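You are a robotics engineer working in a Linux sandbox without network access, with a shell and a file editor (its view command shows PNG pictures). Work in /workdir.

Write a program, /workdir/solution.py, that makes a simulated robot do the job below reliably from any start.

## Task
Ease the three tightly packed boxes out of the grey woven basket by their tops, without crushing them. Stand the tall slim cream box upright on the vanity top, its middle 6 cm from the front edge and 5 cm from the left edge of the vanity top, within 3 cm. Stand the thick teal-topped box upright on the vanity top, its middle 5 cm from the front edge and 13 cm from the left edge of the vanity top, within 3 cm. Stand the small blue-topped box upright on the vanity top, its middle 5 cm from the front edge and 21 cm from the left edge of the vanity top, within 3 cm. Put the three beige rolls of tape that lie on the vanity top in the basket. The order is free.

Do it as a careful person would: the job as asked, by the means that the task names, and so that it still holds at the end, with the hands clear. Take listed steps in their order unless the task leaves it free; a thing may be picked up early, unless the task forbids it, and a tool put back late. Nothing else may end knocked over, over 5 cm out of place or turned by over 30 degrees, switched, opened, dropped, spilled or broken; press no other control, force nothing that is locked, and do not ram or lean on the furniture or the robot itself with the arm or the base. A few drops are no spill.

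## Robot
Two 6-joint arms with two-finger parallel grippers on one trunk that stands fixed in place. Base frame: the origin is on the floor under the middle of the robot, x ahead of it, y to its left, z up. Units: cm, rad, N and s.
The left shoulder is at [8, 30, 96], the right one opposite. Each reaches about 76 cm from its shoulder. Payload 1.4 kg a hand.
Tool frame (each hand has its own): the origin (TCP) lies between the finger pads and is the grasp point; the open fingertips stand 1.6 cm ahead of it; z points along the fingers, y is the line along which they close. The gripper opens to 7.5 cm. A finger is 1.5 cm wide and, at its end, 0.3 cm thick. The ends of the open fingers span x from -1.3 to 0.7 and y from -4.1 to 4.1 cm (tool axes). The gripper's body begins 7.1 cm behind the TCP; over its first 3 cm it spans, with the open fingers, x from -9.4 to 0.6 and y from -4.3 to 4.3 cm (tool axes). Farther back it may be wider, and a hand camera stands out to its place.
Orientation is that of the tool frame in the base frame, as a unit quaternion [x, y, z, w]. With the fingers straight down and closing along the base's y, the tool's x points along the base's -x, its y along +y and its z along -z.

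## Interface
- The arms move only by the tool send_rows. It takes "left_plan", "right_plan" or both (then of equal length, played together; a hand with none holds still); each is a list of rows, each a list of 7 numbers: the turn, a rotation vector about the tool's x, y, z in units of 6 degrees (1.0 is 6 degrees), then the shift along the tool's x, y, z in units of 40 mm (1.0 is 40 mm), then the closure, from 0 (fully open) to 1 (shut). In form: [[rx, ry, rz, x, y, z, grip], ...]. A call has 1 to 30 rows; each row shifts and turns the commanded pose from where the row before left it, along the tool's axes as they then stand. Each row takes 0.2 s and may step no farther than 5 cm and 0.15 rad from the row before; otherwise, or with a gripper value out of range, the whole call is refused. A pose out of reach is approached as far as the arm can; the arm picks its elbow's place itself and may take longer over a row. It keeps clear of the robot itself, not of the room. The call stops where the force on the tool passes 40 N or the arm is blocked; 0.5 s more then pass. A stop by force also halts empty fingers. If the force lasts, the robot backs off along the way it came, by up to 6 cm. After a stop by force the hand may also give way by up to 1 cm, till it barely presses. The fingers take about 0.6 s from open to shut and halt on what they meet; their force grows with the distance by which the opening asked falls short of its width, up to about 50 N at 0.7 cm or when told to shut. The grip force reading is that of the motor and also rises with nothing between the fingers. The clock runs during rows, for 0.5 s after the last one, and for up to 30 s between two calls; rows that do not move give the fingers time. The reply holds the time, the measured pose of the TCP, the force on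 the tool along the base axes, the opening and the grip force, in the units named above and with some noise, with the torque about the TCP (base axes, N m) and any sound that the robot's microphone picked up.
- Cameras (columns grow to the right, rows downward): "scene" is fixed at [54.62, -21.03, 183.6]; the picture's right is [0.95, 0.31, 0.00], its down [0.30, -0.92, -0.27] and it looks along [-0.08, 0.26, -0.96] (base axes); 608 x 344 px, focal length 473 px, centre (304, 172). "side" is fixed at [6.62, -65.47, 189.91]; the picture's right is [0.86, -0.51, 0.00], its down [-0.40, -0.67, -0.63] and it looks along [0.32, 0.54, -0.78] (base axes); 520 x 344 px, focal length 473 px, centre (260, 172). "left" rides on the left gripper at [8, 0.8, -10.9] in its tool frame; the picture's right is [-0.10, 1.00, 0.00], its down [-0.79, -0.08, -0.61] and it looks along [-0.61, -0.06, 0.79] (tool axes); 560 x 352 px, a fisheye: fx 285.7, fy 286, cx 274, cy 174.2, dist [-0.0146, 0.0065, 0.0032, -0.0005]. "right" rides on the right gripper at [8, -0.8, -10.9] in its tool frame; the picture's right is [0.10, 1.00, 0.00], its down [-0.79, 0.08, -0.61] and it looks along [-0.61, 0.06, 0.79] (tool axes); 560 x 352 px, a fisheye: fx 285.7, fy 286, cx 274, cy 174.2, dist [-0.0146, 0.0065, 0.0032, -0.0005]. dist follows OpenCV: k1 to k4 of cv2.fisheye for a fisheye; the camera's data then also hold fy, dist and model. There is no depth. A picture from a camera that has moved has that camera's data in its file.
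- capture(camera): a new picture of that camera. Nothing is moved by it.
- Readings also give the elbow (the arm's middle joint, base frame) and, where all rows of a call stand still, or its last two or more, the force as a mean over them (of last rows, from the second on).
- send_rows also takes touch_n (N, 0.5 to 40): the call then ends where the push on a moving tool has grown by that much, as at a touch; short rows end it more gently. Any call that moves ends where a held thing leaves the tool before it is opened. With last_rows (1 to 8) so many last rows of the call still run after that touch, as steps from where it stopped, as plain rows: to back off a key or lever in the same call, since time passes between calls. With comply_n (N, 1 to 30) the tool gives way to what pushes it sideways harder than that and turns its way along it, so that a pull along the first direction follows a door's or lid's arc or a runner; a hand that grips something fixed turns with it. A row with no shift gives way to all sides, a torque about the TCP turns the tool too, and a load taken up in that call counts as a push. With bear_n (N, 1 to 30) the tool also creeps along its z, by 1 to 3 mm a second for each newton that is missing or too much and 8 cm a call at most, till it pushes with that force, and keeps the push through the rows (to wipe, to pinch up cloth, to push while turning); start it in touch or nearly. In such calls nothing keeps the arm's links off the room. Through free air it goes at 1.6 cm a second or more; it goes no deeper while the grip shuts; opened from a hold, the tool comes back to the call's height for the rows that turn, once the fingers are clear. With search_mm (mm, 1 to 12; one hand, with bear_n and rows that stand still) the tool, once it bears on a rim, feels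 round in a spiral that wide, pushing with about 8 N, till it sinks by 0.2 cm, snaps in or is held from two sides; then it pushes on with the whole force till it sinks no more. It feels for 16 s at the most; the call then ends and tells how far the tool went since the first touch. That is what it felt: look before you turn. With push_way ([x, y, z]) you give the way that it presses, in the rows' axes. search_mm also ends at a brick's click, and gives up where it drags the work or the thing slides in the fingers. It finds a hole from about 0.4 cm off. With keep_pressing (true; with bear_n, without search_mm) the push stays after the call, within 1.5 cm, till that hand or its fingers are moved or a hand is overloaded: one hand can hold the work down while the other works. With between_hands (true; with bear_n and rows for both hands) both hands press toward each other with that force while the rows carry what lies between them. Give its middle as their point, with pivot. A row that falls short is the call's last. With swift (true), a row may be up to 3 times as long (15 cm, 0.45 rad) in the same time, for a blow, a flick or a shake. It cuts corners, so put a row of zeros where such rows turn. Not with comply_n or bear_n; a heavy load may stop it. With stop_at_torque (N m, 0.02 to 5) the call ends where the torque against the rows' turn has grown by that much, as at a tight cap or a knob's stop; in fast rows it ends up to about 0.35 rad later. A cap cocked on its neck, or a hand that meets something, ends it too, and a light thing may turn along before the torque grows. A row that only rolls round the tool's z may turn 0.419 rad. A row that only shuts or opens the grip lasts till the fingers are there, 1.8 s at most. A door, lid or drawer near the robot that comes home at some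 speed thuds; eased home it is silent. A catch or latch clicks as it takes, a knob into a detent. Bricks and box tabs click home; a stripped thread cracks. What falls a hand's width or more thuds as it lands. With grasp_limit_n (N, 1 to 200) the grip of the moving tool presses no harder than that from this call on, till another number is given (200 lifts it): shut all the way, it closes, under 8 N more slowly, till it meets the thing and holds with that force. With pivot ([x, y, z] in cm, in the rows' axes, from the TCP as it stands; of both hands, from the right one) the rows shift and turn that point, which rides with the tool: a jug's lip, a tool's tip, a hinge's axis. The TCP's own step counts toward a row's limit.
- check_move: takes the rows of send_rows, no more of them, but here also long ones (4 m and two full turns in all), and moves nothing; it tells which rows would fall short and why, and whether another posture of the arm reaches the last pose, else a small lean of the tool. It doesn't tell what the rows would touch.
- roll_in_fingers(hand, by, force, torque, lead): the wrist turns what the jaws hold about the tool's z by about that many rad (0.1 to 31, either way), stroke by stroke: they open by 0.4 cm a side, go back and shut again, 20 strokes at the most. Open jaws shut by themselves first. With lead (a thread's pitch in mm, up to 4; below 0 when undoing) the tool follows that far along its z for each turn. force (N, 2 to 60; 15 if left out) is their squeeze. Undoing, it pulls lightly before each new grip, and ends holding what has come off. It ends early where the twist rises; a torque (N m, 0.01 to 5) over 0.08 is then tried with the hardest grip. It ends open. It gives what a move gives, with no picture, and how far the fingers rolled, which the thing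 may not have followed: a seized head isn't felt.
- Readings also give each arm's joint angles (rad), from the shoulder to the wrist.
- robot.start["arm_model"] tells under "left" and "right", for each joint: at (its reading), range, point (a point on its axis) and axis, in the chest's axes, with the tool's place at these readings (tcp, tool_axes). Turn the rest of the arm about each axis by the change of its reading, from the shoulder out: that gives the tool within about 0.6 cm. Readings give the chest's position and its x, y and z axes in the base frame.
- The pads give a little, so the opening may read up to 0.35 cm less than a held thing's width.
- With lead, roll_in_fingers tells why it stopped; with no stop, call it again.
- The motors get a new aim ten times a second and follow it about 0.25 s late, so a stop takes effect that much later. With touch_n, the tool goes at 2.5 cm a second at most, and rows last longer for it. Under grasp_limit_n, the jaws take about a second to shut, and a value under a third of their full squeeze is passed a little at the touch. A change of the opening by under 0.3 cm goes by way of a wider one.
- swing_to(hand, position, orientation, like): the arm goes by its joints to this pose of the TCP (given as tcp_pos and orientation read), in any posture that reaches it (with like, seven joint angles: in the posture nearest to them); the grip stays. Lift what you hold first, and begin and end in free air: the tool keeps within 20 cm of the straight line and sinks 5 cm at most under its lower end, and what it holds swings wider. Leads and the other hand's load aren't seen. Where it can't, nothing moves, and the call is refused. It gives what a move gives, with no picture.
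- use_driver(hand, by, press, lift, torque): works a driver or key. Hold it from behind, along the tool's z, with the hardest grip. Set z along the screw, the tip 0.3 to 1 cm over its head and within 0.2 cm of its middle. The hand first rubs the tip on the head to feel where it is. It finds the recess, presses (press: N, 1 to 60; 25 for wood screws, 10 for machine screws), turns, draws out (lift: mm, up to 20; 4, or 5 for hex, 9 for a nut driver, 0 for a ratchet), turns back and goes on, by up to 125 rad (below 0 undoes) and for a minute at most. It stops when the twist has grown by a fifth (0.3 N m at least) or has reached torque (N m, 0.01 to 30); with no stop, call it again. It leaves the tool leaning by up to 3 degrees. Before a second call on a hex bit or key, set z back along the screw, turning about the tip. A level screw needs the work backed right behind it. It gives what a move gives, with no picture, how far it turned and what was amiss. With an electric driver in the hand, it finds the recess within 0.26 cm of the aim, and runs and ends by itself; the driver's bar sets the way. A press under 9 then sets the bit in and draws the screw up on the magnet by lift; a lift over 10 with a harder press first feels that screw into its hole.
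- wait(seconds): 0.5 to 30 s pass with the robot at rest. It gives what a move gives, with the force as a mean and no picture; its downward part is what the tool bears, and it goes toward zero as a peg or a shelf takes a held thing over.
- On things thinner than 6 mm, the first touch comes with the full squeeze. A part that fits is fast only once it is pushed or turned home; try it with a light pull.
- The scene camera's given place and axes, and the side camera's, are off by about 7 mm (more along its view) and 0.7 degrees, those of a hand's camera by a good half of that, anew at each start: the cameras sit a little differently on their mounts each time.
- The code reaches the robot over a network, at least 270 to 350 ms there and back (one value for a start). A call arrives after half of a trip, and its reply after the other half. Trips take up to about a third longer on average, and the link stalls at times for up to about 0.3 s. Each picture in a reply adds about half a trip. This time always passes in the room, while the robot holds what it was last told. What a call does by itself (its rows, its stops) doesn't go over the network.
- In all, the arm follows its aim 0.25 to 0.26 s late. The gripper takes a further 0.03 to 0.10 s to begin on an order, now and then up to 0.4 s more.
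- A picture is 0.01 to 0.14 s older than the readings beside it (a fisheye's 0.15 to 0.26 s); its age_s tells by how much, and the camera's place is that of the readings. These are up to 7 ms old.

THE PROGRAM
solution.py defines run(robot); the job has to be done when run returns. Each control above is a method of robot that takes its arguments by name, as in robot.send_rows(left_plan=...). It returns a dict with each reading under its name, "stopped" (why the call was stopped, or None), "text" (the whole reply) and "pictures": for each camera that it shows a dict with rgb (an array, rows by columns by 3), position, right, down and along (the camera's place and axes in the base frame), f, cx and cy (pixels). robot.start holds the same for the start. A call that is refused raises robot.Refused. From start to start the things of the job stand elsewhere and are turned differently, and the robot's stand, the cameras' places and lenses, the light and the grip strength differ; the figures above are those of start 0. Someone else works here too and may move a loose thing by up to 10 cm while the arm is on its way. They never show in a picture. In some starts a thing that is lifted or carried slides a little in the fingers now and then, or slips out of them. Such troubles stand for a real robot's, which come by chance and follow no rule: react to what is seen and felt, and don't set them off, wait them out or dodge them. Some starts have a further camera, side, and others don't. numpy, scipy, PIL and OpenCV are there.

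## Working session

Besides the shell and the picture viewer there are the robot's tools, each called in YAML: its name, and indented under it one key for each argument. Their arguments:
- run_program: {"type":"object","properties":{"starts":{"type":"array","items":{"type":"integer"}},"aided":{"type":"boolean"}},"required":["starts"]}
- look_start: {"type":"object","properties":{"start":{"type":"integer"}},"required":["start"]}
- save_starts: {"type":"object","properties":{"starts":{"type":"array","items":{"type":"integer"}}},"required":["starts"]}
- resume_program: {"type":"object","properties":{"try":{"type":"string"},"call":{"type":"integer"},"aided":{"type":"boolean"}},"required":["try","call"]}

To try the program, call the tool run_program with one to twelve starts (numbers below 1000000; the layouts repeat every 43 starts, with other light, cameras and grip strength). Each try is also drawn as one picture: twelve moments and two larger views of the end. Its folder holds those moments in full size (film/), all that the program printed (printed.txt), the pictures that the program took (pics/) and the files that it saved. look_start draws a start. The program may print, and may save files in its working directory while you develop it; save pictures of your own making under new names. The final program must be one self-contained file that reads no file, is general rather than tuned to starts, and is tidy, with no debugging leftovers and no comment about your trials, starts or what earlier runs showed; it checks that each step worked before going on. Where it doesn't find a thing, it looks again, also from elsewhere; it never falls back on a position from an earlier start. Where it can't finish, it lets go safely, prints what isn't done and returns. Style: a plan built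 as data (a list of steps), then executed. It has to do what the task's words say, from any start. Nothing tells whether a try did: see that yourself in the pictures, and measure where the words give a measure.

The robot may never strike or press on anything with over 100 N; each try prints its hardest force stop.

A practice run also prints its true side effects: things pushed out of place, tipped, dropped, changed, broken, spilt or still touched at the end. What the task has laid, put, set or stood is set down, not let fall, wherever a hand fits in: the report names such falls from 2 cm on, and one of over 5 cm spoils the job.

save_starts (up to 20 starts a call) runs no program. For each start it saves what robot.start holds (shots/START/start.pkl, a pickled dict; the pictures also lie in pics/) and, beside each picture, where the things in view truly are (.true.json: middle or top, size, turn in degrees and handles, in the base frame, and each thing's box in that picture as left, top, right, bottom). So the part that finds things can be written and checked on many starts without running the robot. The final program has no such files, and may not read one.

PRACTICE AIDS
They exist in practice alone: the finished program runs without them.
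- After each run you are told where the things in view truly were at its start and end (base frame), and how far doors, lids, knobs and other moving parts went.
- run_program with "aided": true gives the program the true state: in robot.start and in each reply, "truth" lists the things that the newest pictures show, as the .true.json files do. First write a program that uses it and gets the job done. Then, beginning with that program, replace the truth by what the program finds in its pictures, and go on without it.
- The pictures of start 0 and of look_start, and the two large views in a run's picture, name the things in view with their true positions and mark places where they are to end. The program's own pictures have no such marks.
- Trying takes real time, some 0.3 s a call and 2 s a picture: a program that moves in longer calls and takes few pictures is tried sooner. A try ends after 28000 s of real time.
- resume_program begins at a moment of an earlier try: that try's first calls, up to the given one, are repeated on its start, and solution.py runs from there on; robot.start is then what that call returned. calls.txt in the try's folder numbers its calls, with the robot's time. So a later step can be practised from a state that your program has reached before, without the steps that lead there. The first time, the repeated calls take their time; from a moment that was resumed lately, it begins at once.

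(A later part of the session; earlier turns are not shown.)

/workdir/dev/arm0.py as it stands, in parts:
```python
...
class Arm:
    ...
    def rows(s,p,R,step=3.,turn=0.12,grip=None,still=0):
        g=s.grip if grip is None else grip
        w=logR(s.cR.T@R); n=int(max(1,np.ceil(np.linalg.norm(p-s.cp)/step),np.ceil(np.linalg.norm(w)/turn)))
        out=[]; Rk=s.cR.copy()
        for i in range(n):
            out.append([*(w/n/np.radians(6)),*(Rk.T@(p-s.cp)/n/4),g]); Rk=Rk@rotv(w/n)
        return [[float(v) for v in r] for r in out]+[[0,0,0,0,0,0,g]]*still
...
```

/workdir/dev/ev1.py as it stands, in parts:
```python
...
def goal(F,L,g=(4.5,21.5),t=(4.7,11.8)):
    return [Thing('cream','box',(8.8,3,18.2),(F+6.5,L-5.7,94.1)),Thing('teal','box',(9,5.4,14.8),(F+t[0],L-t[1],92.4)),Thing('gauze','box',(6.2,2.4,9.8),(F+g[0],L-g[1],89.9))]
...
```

View /tmp/m.png

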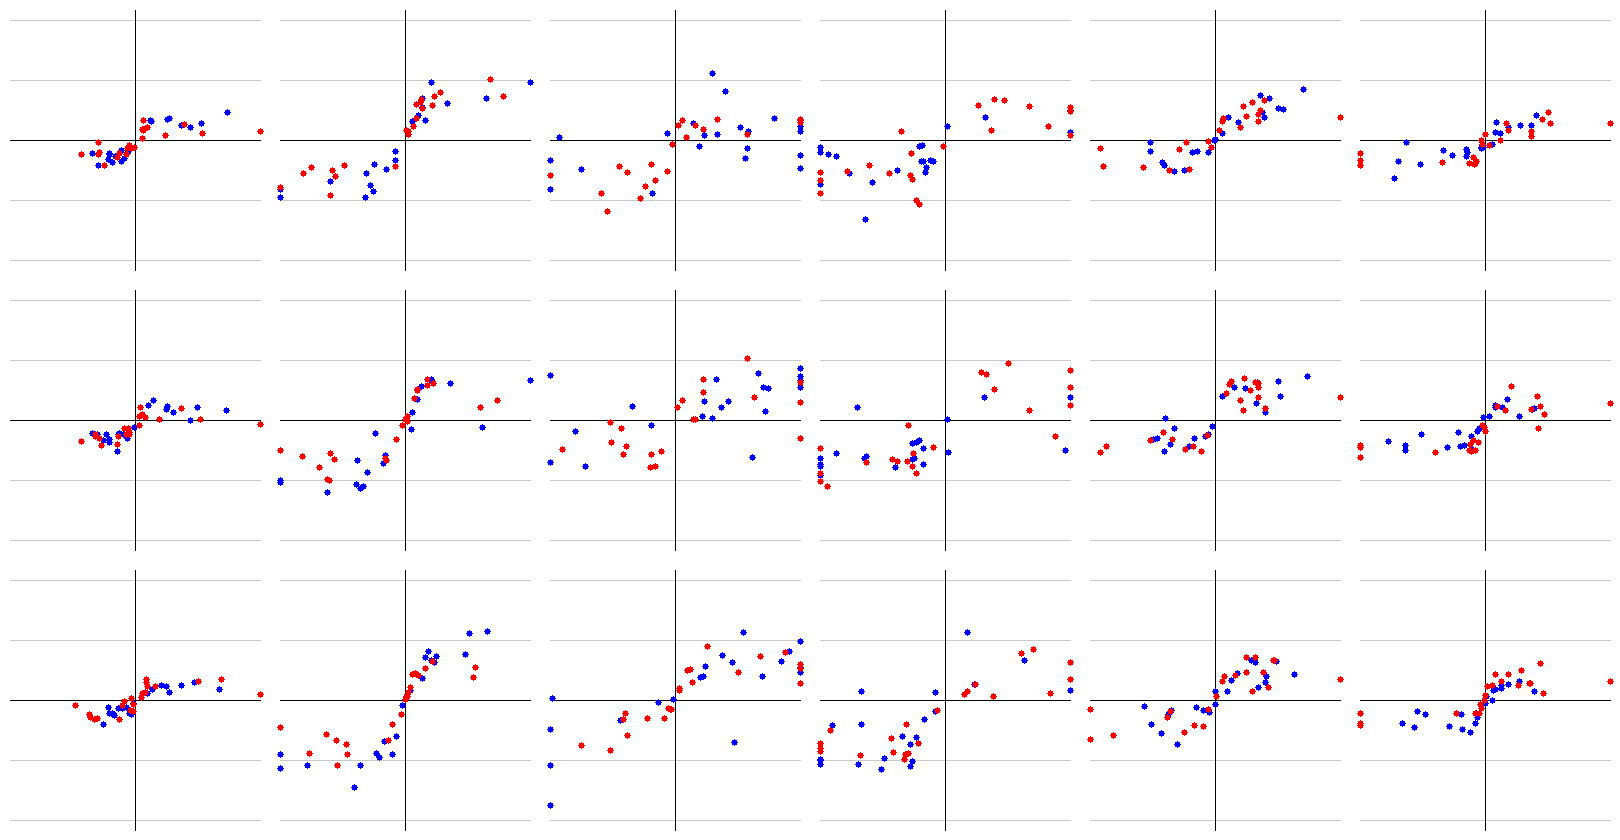

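```bash
mkdir -p /workdir/src && cd /workdir/src && cat > a_base.py <<'E'
"""Unpack three boxes from a basket on a vanity top and put three rolls of tape in it.

The fixed cameras give a model of the scene. The left hand does the work: before each
close move its own camera is matched to that model, which tells where the fingers truly are.
Lengths are in cm and angles in rad, but for the hand's heading and tilt (degrees).
"""
import itertools

import cv2
import numpy as np
from scipy.spatial.transform import Rotation

TOP = 85.0                    # height of the vanity top
BASKET = (10.8, 12.8, 8.8)    # outer size
BASKET_WALL = 0.4
ROLL = (5.16, 5.16, 1.6)
ROLL_HOLE = 1.21              # radius
BOXES = {"cream": (8.8, 3.0, 18.2), "teal": (9.0, 5.3, 14.8), "blue": (6.2, 2.4, 9.8)}
ROLLS = ("roll 1", "roll 2", "roll 3")
UP = np.array([0.0, 0.0, 1.0])


class Trouble(Exception):
    """A step did not work out."""


# ---------------------------------------------------------------- geometry

def turn(vector):
    return Rotation.from_rotvec(vector).as_matrix()


def turn_vector(matrix):
    return Rotation.from_matrix(matrix).as_rotvec()


def about(axis, angle):
    """Rotation about a base axis, for one angle or many."""
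    return turn(np.multiply.outer(angle, np.eye(3)[axis]))


def nearest_rotation(columns):
    u, _, vt = np.linalg.svd(np.array(columns, float).T)
    return u @ vt


def aim(heading, tilt):
    """Tool orientation with level jaws, the fingers tilted from straight down toward the heading."""
    return about(2, np.radians(heading)) @ about(1, -np.radians(tilt)) @ np.diag([-1.0, 1.0, -1.0])


def patch(a, b, c, d, step):
    """Points on the four-sided face that spans from edge a-b to edge c-d."""
    a, b, c, d = np.array([a, b, c, d], float)
    m = int(max(np.linalg.norm(b - a), np.linalg.norm(d - c)) / step) + 2
    n = int(max(np.linalg.norm(c - a), np.linalg.norm(d - b)) / step) + 2
    return np.linspace(np.linspace(a, b, m), np.linspace(c, d, m), n).reshape(-1, 3)


def segment(a, b, step):
    """Points on a straight edge, and its direction at each."""
    a, b = np.array([a, b], float)
    length = np.linalg.norm(b - a)
    n = max(2, int(length / step))
    return a + ((np.arange(n) + 0.5) / n)[:, None] * (b - a), np.tile((b - a) / length, (n, 1))


def join(parts):
    return tuple(np.concatenate(column) for column in zip(*parts))


def box_distance(points, half):
    d = np.abs(points) - half
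    return np.sqrt((np.maximum(d, 0) ** 2).sum(-1)) + np.minimum(d.max(-1), 0)


def between(a, b, step=1.0, angle=0.08):
    """Poses on the straight way from pose a to pose b, without a."""
    spin = turn_vector(b[1] @ a[1].T)
    n = int(max(np.linalg.norm(b[0] - a[0]) / step, np.linalg.norm(spin) / angle)) + 1
    s = np.arange(1, n + 1)[:, None] / n
    return a[0] + s * (b[0] - a[0]), turn(s * spin) @ a[1]


def through(poses, step=1.0, angle=0.08):
    return join([between(a, b, step, angle) for a, b in zip(poses, poses[1:])])


def shifted(pose, by):
    return pose[0] + by, pose[1]


class Thing:
    """A box, a roll or the basket: its size, its pose and how well that is known."""

    def __init__(self, name, kind, size, pos, yaw=0.0):
        self.name, self.kind = name, kind
        self.half = np.array(size, float) / 2
        self.pos, self.R = np.array(pos, float), about(2, yaw)
        self.doubt = 0.3

    @property
    def yaw(self):
        return np.arctan2(self.R[1, 0], self.R[0, 0])

    @property
    def top(self):
        return self.pos[2] + np.abs(self.R[2]) @ self.half

    def at(self, pos, R=None):
        other = Thing(self.name, self.kind, 2 * self.half, pos)
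        other.R = self.R if R is None else R
        return other

    def place(self, points):
        return points @ self.R.T + self.pos

    def local(self, points):
        return (points - self.pos) @ self.R

    def distance(self, points):
        q = self.local(points)
        if self.kind == "roll":
            return box_distance(np.stack([np.hypot(q[..., 0], q[..., 1]), q[..., 2]], -1), self.half[1:])
        outside = box_distance(q, self.half)
        if self.kind == "box":
            return outside
        hollow = self.half + [-BASKET_WALL, -BASKET_WALL, 20]
        return np.maximum(outside, -box_distance(q - (20 + BASKET_WALL) * UP, hollow))

    def skin(self):
        """Points on its sides, in its own frame."""
        n = 20 if self.kind == "roll" else 4
        a = (np.arange(n + 1) + 0.5) * 2 * np.pi / n
        ring = np.c_[np.cos(a), np.sin(a), np.ones(n + 1)] * self.half
        if self.kind != "roll":
            ring[:, :2] *= np.sqrt(2)
        flip = np.array([1, 1, -1])
        return np.concatenate([patch(p, q, p * flip, q * flip, 1.5) for p, q in zip(ring, ring[1:])])


class World:
    """The vanity's front edge (x) and left edge (y), and the things on it by name."""

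    def __init__(self, front, left, things):
        self.front, self.left = front, left
        self.things = {thing.name: thing for thing in things}

    def __getitem__(self, name):
        return self.things[name]

    def without(self, *names):
        return World(self.front, self.left, [t for t in self.things.values() if t.name not in names])

    def including(self, thing):
        return World(self.front, self.left, [*self.things.values(), thing])

    def in_basket(self, thing):
        basket = self["basket"]
        return bool((np.abs(basket.local(thing.pos)[:2]) < basket.half[:2] - 0.5).all())

    def distances(self, points):
        """For the fixed parts and each thing: its kind and its distance from the points."""
        q = points - [self.front, self.left, TOP]
        yield "top", box_distance(q - [50, 0, -50], np.array([50, 200, 50]))
        yield "wall", np.minimum(box_distance(q - [48, 49.2, -27.2], np.full(3, 50)),
                                 box_distance(q - [53, 50.3, 0], np.array([50, 50, 45])))
        oval = np.hypot((q[..., 0] - 26.5) / 23.5, (q[..., 1] + 49.7) / 26.7)
        yield "basin", np.hypot(np.maximum((oval - 1) * 25 + 1.8, 0), np.maximum(q[..., 2], 0)) - 1.9
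        for thing in self.things.values():
            packed = thing.kind == "box" and self.in_basket(thing)
            yield "packed" if packed else thing.kind, thing.distance(points)


# ---------------------------------------------------------------- the arm's build

SIGN = {"left": 1, "right": -1}
JOINTS = [0, 1, 3, 4, 5, 6]   # the readings that belong to real joints
UPPER_ARM, FOREARM, FOREARM_BEND = 26.4, np.hypot(24.5, 6.0), np.arctan2(6.0, 24.5)
WRIST_LINK, WRIST_TO_TCP = 7.4, np.array([4.4, 0.0, 16.63])
WRIST_AXES = np.array([[0, 0, 1.0], [0, 1, 0], [-1, 0, 0]])
LIMITS = np.array([[-2.58, 3.01], [-1.53, 2.05], [0.04, 3.05], [-1.53, 1.53], [0.04, 3.10], [-2.05, 2.05]])
STRETCH = 51.0                # from shoulder to wrist, with the elbow still a little bent
TIP = np.array([0.72, 0.0, 1.6])   # the fingertips' lower corner in the tool frame
OPEN = 7.5


def shoulder(side):
    return np.array([6.0, 30.0 * SIGN[side], 96.0])


def inverse(side, p, R):
    """Joint angles for many tool poses, and how far each stretches the arm."""
    sign = SIGN[side]
    wrist = p - R @ WRIST_TO_TCP - shoulder(side)
    swing = np.arctan2(wrist[:, 1], wrist[:, 0])
    local = about(2, -swing) @ R
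    yaw = np.arcsin(np.clip(local[:, 1, 2], -1, 1))
    pitch = np.arctan2(-local[:, 2, 2], local[:, 0, 2])
    r = np.hypot(wrist[:, 0], wrist[:, 1]) - 2 - WRIST_LINK * np.cos(pitch)
    h = wrist[:, 2] + WRIST_LINK * np.sin(pitch)
    stretch = np.hypot(r, h)
    bend = np.arccos(np.clip((stretch ** 2 - UPPER_ARM ** 2 - FOREARM ** 2) / (2 * UPPER_ARM * FOREARM), -1, 1))
    lean = np.arctan2(r, h) - np.arctan2(FOREARM * np.sin(bend), UPPER_ARM + FOREARM * np.cos(bend))
    elbow = bend + FOREARM_BEND
    rest = (about(1, pitch) @ about(2, yaw) @ WRIST_AXES).transpose(0, 2, 1) @ local
    roll = np.arctan2(rest[:, 1, 0], rest[:, 0, 0])
    q = [-sign * swing, lean, elbow, pitch - lean - elbow + np.pi / 2, np.pi / 2 + sign * yaw, -sign * roll]
    return np.stack(q, 1), stretch


def forward(side, q):
    """Tool poses for many sets of joint angles."""
    sign = SIGN[side]
    fore = q[:, 1] + q[:, 2] - FOREARM_BEND
    pitch = q[:, 1] + q[:, 2] + q[:, 3] - np.pi / 2
    r = 2 + UPPER_ARM * np.sin(q[:, 1]) + FOREARM * np.sin(fore) + WRIST_LINK * np.cos(pitch)
    h = UPPER_ARM * np.cos(q[:, 1]) + FOREARM * np.cos(fore) - WRIST_LINK * np.sin(pitch)
    swing = -sign * q[:, 0]
    R = (about(2, swing) @ about(1, pitch) @ about(2, sign * (q[:, 4] - np.pi / 2))
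         @ WRIST_AXES @ about(2, -sign * q[:, 5]))
    return shoulder(side) + np.c_[r * np.cos(swing), r * np.sin(swing), h] + R @ WRIST_TO_TCP, R


def finger_points():
    """One finger's surface, its pad at y = 0. Sections: z, upper x, thickness below and above."""
    sections = [(1.6, -0.75, 0.3, 0.3), (-1.45, -2.8, 0.62, 0.4), (-5.2, -5.3, 2.3, 0.5), (-7.1, -6.0, 2.3, 2.0)]
    rings = [[(0.72, 0, z), (0.72, low, z), (x, high, z), (x, 0, z)] for z, x, low, high in sections]
    faces = [patch(a[i], a[i - 1], b[i], b[i - 1], 1.0) for a, b in zip(rings, rings[1:]) for i in range(4)]
    return np.unique(np.concatenate(faces).round(2), axis=0)


def body_balls():
    """The gripper's body, motor, wrist and camera as balls: x, y, z and radius."""
    faces = [patch((0.65, -4.3, -7.1), (0.65, 4.3, -7.1), (0.65, -4.3, -10), (0.65, 4.3, -10), 1.5),
             patch((0.65, -4.3, -7.1), (0.65, 4.3, -7.1), (-9.4, -4.3, -7.1), (-9.4, 4.3, -7.1), 2.2)]
    faces += [patch((0.65, y, -7.1), (-9.4, y, -7.1), (0.65, y, -10), (-9.4, y, -10), 1.7) for y in (-4.3, 4.3)]
    plate = np.concatenate(faces)
    return np.concatenate([np.c_[plate, np.zeros(len(plate))],
                           [[-4.4, 0, z, 3.4] for z in (-12, -14.5, -17, -20)],
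                           [[x, 0.4, -12.5, 1.0] for x in np.arange(-1, 8, 1.2)],
                           [[8.7, 0.8, -11.9, 1.7]]])


FINGER, BODY = finger_points(), body_balls()


def hand_balls(side, gap):
    finger = FINGER + [0, gap / 2, 0]
    fingers = np.r_[finger, finger * [1, -1, 1]]
    return np.r_[np.c_[fingers, np.zeros(len(fingers))], BODY * [1, SIGN[side], 1, 1]]

E
cat > b_hand.py <<'E'

# ---------------------------------------------------------------- moving a hand

PLAY = np.radians([0.25, 0.72, 0.45, 0.45, 0.42, 0.28])   # how far friction holds each joint back


class Hand:
    """Moves one hand along true poses, making up for friction and for the readings' error."""

    def __init__(self, robot, side):
        self.robot, self.side = robot, side
        self.error = np.zeros(6)   # true pose less read pose: shift and turn
        self.mount = None          # the same for the camera on the hand
        self.sag = np.zeros(6)     # what the joints trail by, beyond their play
        self.closure = 0.0
        self.held = None           # the thing in the fingers, in the tool frame
        self.read(robot.start)
        self.command = self.reading

    def read(self, reply):
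        self.reading = (np.array(reply[self.side + "_tcp_pos"], float),
                        Rotation.from_quat(reply[self.side + "_orientation"]).as_matrix())
        self.gap = reply[self.side + "_finger_gap"]

    @property
    def pose(self):
        return self.reading[0] + self.error[:3], turn(self.error[3:]) @ self.reading[1]

    @property
    def load(self):
        """The held thing, in the room."""
        p, R = self.pose
        return self.held.at(p + R @ self.held.pos, R @ self.held.R)

    def joints(self, p, R):
        return inverse(self.side, p - self.error[:3], turn(-self.error[3:]) @ R)

    def reaches(self, p, R, spare=0.0):
        q, stretch = self.joints(p, R)
        room = 0.03 + 0.08 * spare
        return (stretch < STRETCH - spare) & (q > LIMITS[:, 0] + room).all(1) & (q < LIMITS[:, 1] - room).all(1)

    def send(self, rows, **options):
        for i in range(0, len(rows), 30):
            try:
                reply = self.robot.send_rows(**{self.side + "_plan": rows[i:i + 30]}, **options)
            except self.robot.Refused as refusal:
                raise Trouble(f"a move was refused: {refusal}")
            self.read(reply)
            if reply["stopped"]:
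                self.command = self.reading
                raise Trouble(f"a move was stopped: {reply['stopped']}")

    def move(self, *poses, speed=2.0, free=True):
        """Go through the poses, at speed cm a row. Gives what is left of the way."""
        p, R = through([self.pose, *poses], speed, 0.03 * min(speed + 0.6, 3))
        q, stretch = self.joints(p, R)
        if stretch.max() > STRETCH + 0.45 or (q < LIMITS[:, 0]).any() or (q > LIMITS[:, 1]).any():
            raise Trouble("the way leads out of reach")
        start = self.joints(self.pose[0][None], self.pose[1][None])[0]
        way = np.clip(np.diff(np.r_[start, q], axis=0) / np.radians(0.06), -1, 1)
        commands = [self.command, *zip(*forward(self.side, q + PLAY * way + self.sag))]
        commands = [self.command, *zip(*through(commands, 4.5, 0.14))]
        self.command = commands[-1]
        self.send([[*map(float, turn_vector(a[1].T @ b[1]) / np.radians(6)),
                    *map(float, a[1].T @ (b[0] - a[0]) / 4), self.closure] for a, b in zip(commands, commands[1:])])
        if free:
            short = q[-1] - self.joints(self.pose[0][None], self.pose[1][None])[0][0]
            self.sag = np.clip(self.sag + 0.3 * short, -0.04, 0.04)
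        return poses[-1][0] - self.pose[0]

    def settle(self, pose, within=0.15, speed=1.0):
        """Go to the pose and correct what is left."""
        for _ in range(4):
            left = np.linalg.norm(pose[0] - self.pose[0])
            if left < within and np.linalg.norm(turn_vector(pose[1] @ self.pose[1].T)) < 0.015:
                break
            self.move(pose, speed=speed)
        return np.linalg.norm(pose[0] - self.pose[0])

    def open_to(self, gap, rows=1):
        closure = float(np.clip(1 - gap / OPEN, 0, 1))
        steps = np.linspace(1 - self.gap / OPEN, closure, rows + 1)[1:].clip(0, 1)
        self.closure = closure
        self.send([[0.0] * 6 + [float(c)] for c in (*steps, closure)])

    def shut(self, force):
        self.closure = 1.0
        self.send([[0.0] * 6 + [1.0]] * 4, grasp_limit_n=force)


# ---------------------------------------------------------------- planning

MARGIN = {"box": 1.0, "packed": 0.3, "basket": 0.3, "roll": 0.3, "wall": 0.7, "basin": 0.2, "top": 0.1}


def room(hand, world, p, R, gap, held=None):
    """For each pose, the least distance of the hand and its load from anything, beyond the margin."""
    balls = hand_balls(hand.side, gap)
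    if held is not None:
        skin = held.place(held.skin())
        balls = np.r_[balls, np.c_[skin, np.zeros(len(skin))]]
    least = np.empty(len(p))
    for i in range(0, len(p), 64):
        points = p[i:i + 64, None] + balls[:, :3] @ R[i:i + 64].transpose(0, 2, 1)
        least[i:i + 64] = np.min([(d - balls[:, 3]).min(1) - MARGIN[kind] for kind, d in world.distances(points)], 0)
    return least


def route(hand, world, goal):
    """The shortest of a set of ways to the goal that keeps well clear of everything."""
    start, gap, held = hand.pose, hand.gap, hand.held
    asides = [np.array([-back, 0.0, up]) for back in (0, 4, 9, 15) for up in (0, 4, 9, 15)]
    ways = [[start, shifted(start, a), shifted(goal, b), goal] for a in asides for b in asides]
    ways.sort(key=lambda way: sum(np.linalg.norm(b[0] - a[0]) for a, b in zip(way, way[1:])))
    ends = room(hand, world, *(np.array(part) for part in zip(start, goal)), gap, held)
    best = (-np.inf, None)
    for way in ways:
        way = [b for a, b in zip(way, way[1:]) if np.abs(b[0] - a[0]).max() + np.abs(b[1] - a[1]).max() > 1e-6] or [goal]
        p, R = through([start, *way], 1.3, 0.1)
        slack = min(0.0, STRETCH - hand.joints(start[0][None], start[1][None])[1][0] - 0.1)
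        if not hand.reaches(p, R, max(slack, -0.3)).all():
            continue
        wanted = np.minimum(1.5, np.minimum(ends[0] + 0.15 * np.linalg.norm(p - start[0], axis=1),
                                            ends[1] + 0.15 * np.linalg.norm(p - goal[0], axis=1)))
        spare = (room(hand, world, p, R, gap, held) - wanted).min()
        best = max(best, (spare, way), key=lambda pair: pair[0])
        if spare > -0.15:
            break
    if best[0] < -1.0:
        raise Trouble("there is no free way")
    return best[1]


def grasp_pose(thing, heading, tilt, ahead, height):
    """The pose whose fingertip corner lies that far ahead of the thing's middle, at that height."""
    R = aim(heading, tilt)
    tip = thing.pos + about(2, np.radians(heading)) @ [ahead, 0, 0]
    return np.array([tip[0], tip[1], height]) - R @ TIP, R


def carried(pose, thing, target):
    """Where the hand must go from this pose to bring the thing it holds to the target's pose."""
    spin = target.R @ thing.R.T
    return target.pos + spin @ (pose[0] - thing.pos), spin @ pose[1]


def backed(pose, distance, slope):
    """The pose drawn back toward the wrist, on a line that climbs at slope degrees."""
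    level = pose[1][:, 2] - pose[1][:, 0]
    level = level * [1, 1, 0] / np.hypot(level[0], level[1])
    return shifted(pose, distance * (UP * np.sin(np.radians(slope)) - level * np.cos(np.radians(slope))))


def stack(poses):
    return tuple(np.array(part) for part in zip(*poses))

E
python - <<'E'
exec(open('a_base.py').read())
q=np.array([[.2,.5,1.5,.3,1.2,.4],[-.3,.9,.8,-.3,1.9,-.4]])
for s in SIGN: print(np.abs(inverse(s,*forward(s,q))[0]-q).max())
print(len(hand_balls('left',6)))
E
grep -h "send_rows" ../runs/007_start2/calls.txt | head -3 | cut -c1-300; tail -5 ../runs/008_start2/printed.txt | cut -c1-300
```

```text
6.106226635438361e-16
6.106226635438361e-16
538
1 2.5 s send_rows
3 5.5 s send_rows
4 7.0 s send_rows
r in t 176.9 cmd [66.6  7.4 91.5] err [ 0.51  0.26 -0.47] [ 2.1 -3.8  0.1] F [-8.9 -5.2  4. ] gap 4.8 gf 15.5 
       gau [55.8, 5.1, 86.2] -2 90 | pla [60.5, -2.5, 85.8] -91 0 | wov [75.8, 16.8, 89.4] -80 0 | pla [66.8, 6.6, 87.2] -71 28 | pla [77.8, 19.8, 86.2] -15 180
r open t 182.1 cmd [66.04  7.07 92.28] err [-0.18 -0.11 -3.37] [-0.2 -0.3  0.1] F [2.7 2.3 0.9] gap 6.18 gf 0.0 
       pla [60.5, -2.5, 85.8] -91 0 | wov [75.8, 16.8, 89.4] -80 0 | pla [67.4, 7.1, 85.8] -74 0 | pla [77.8, 19.8, 86.2] -15 180
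0]]
```

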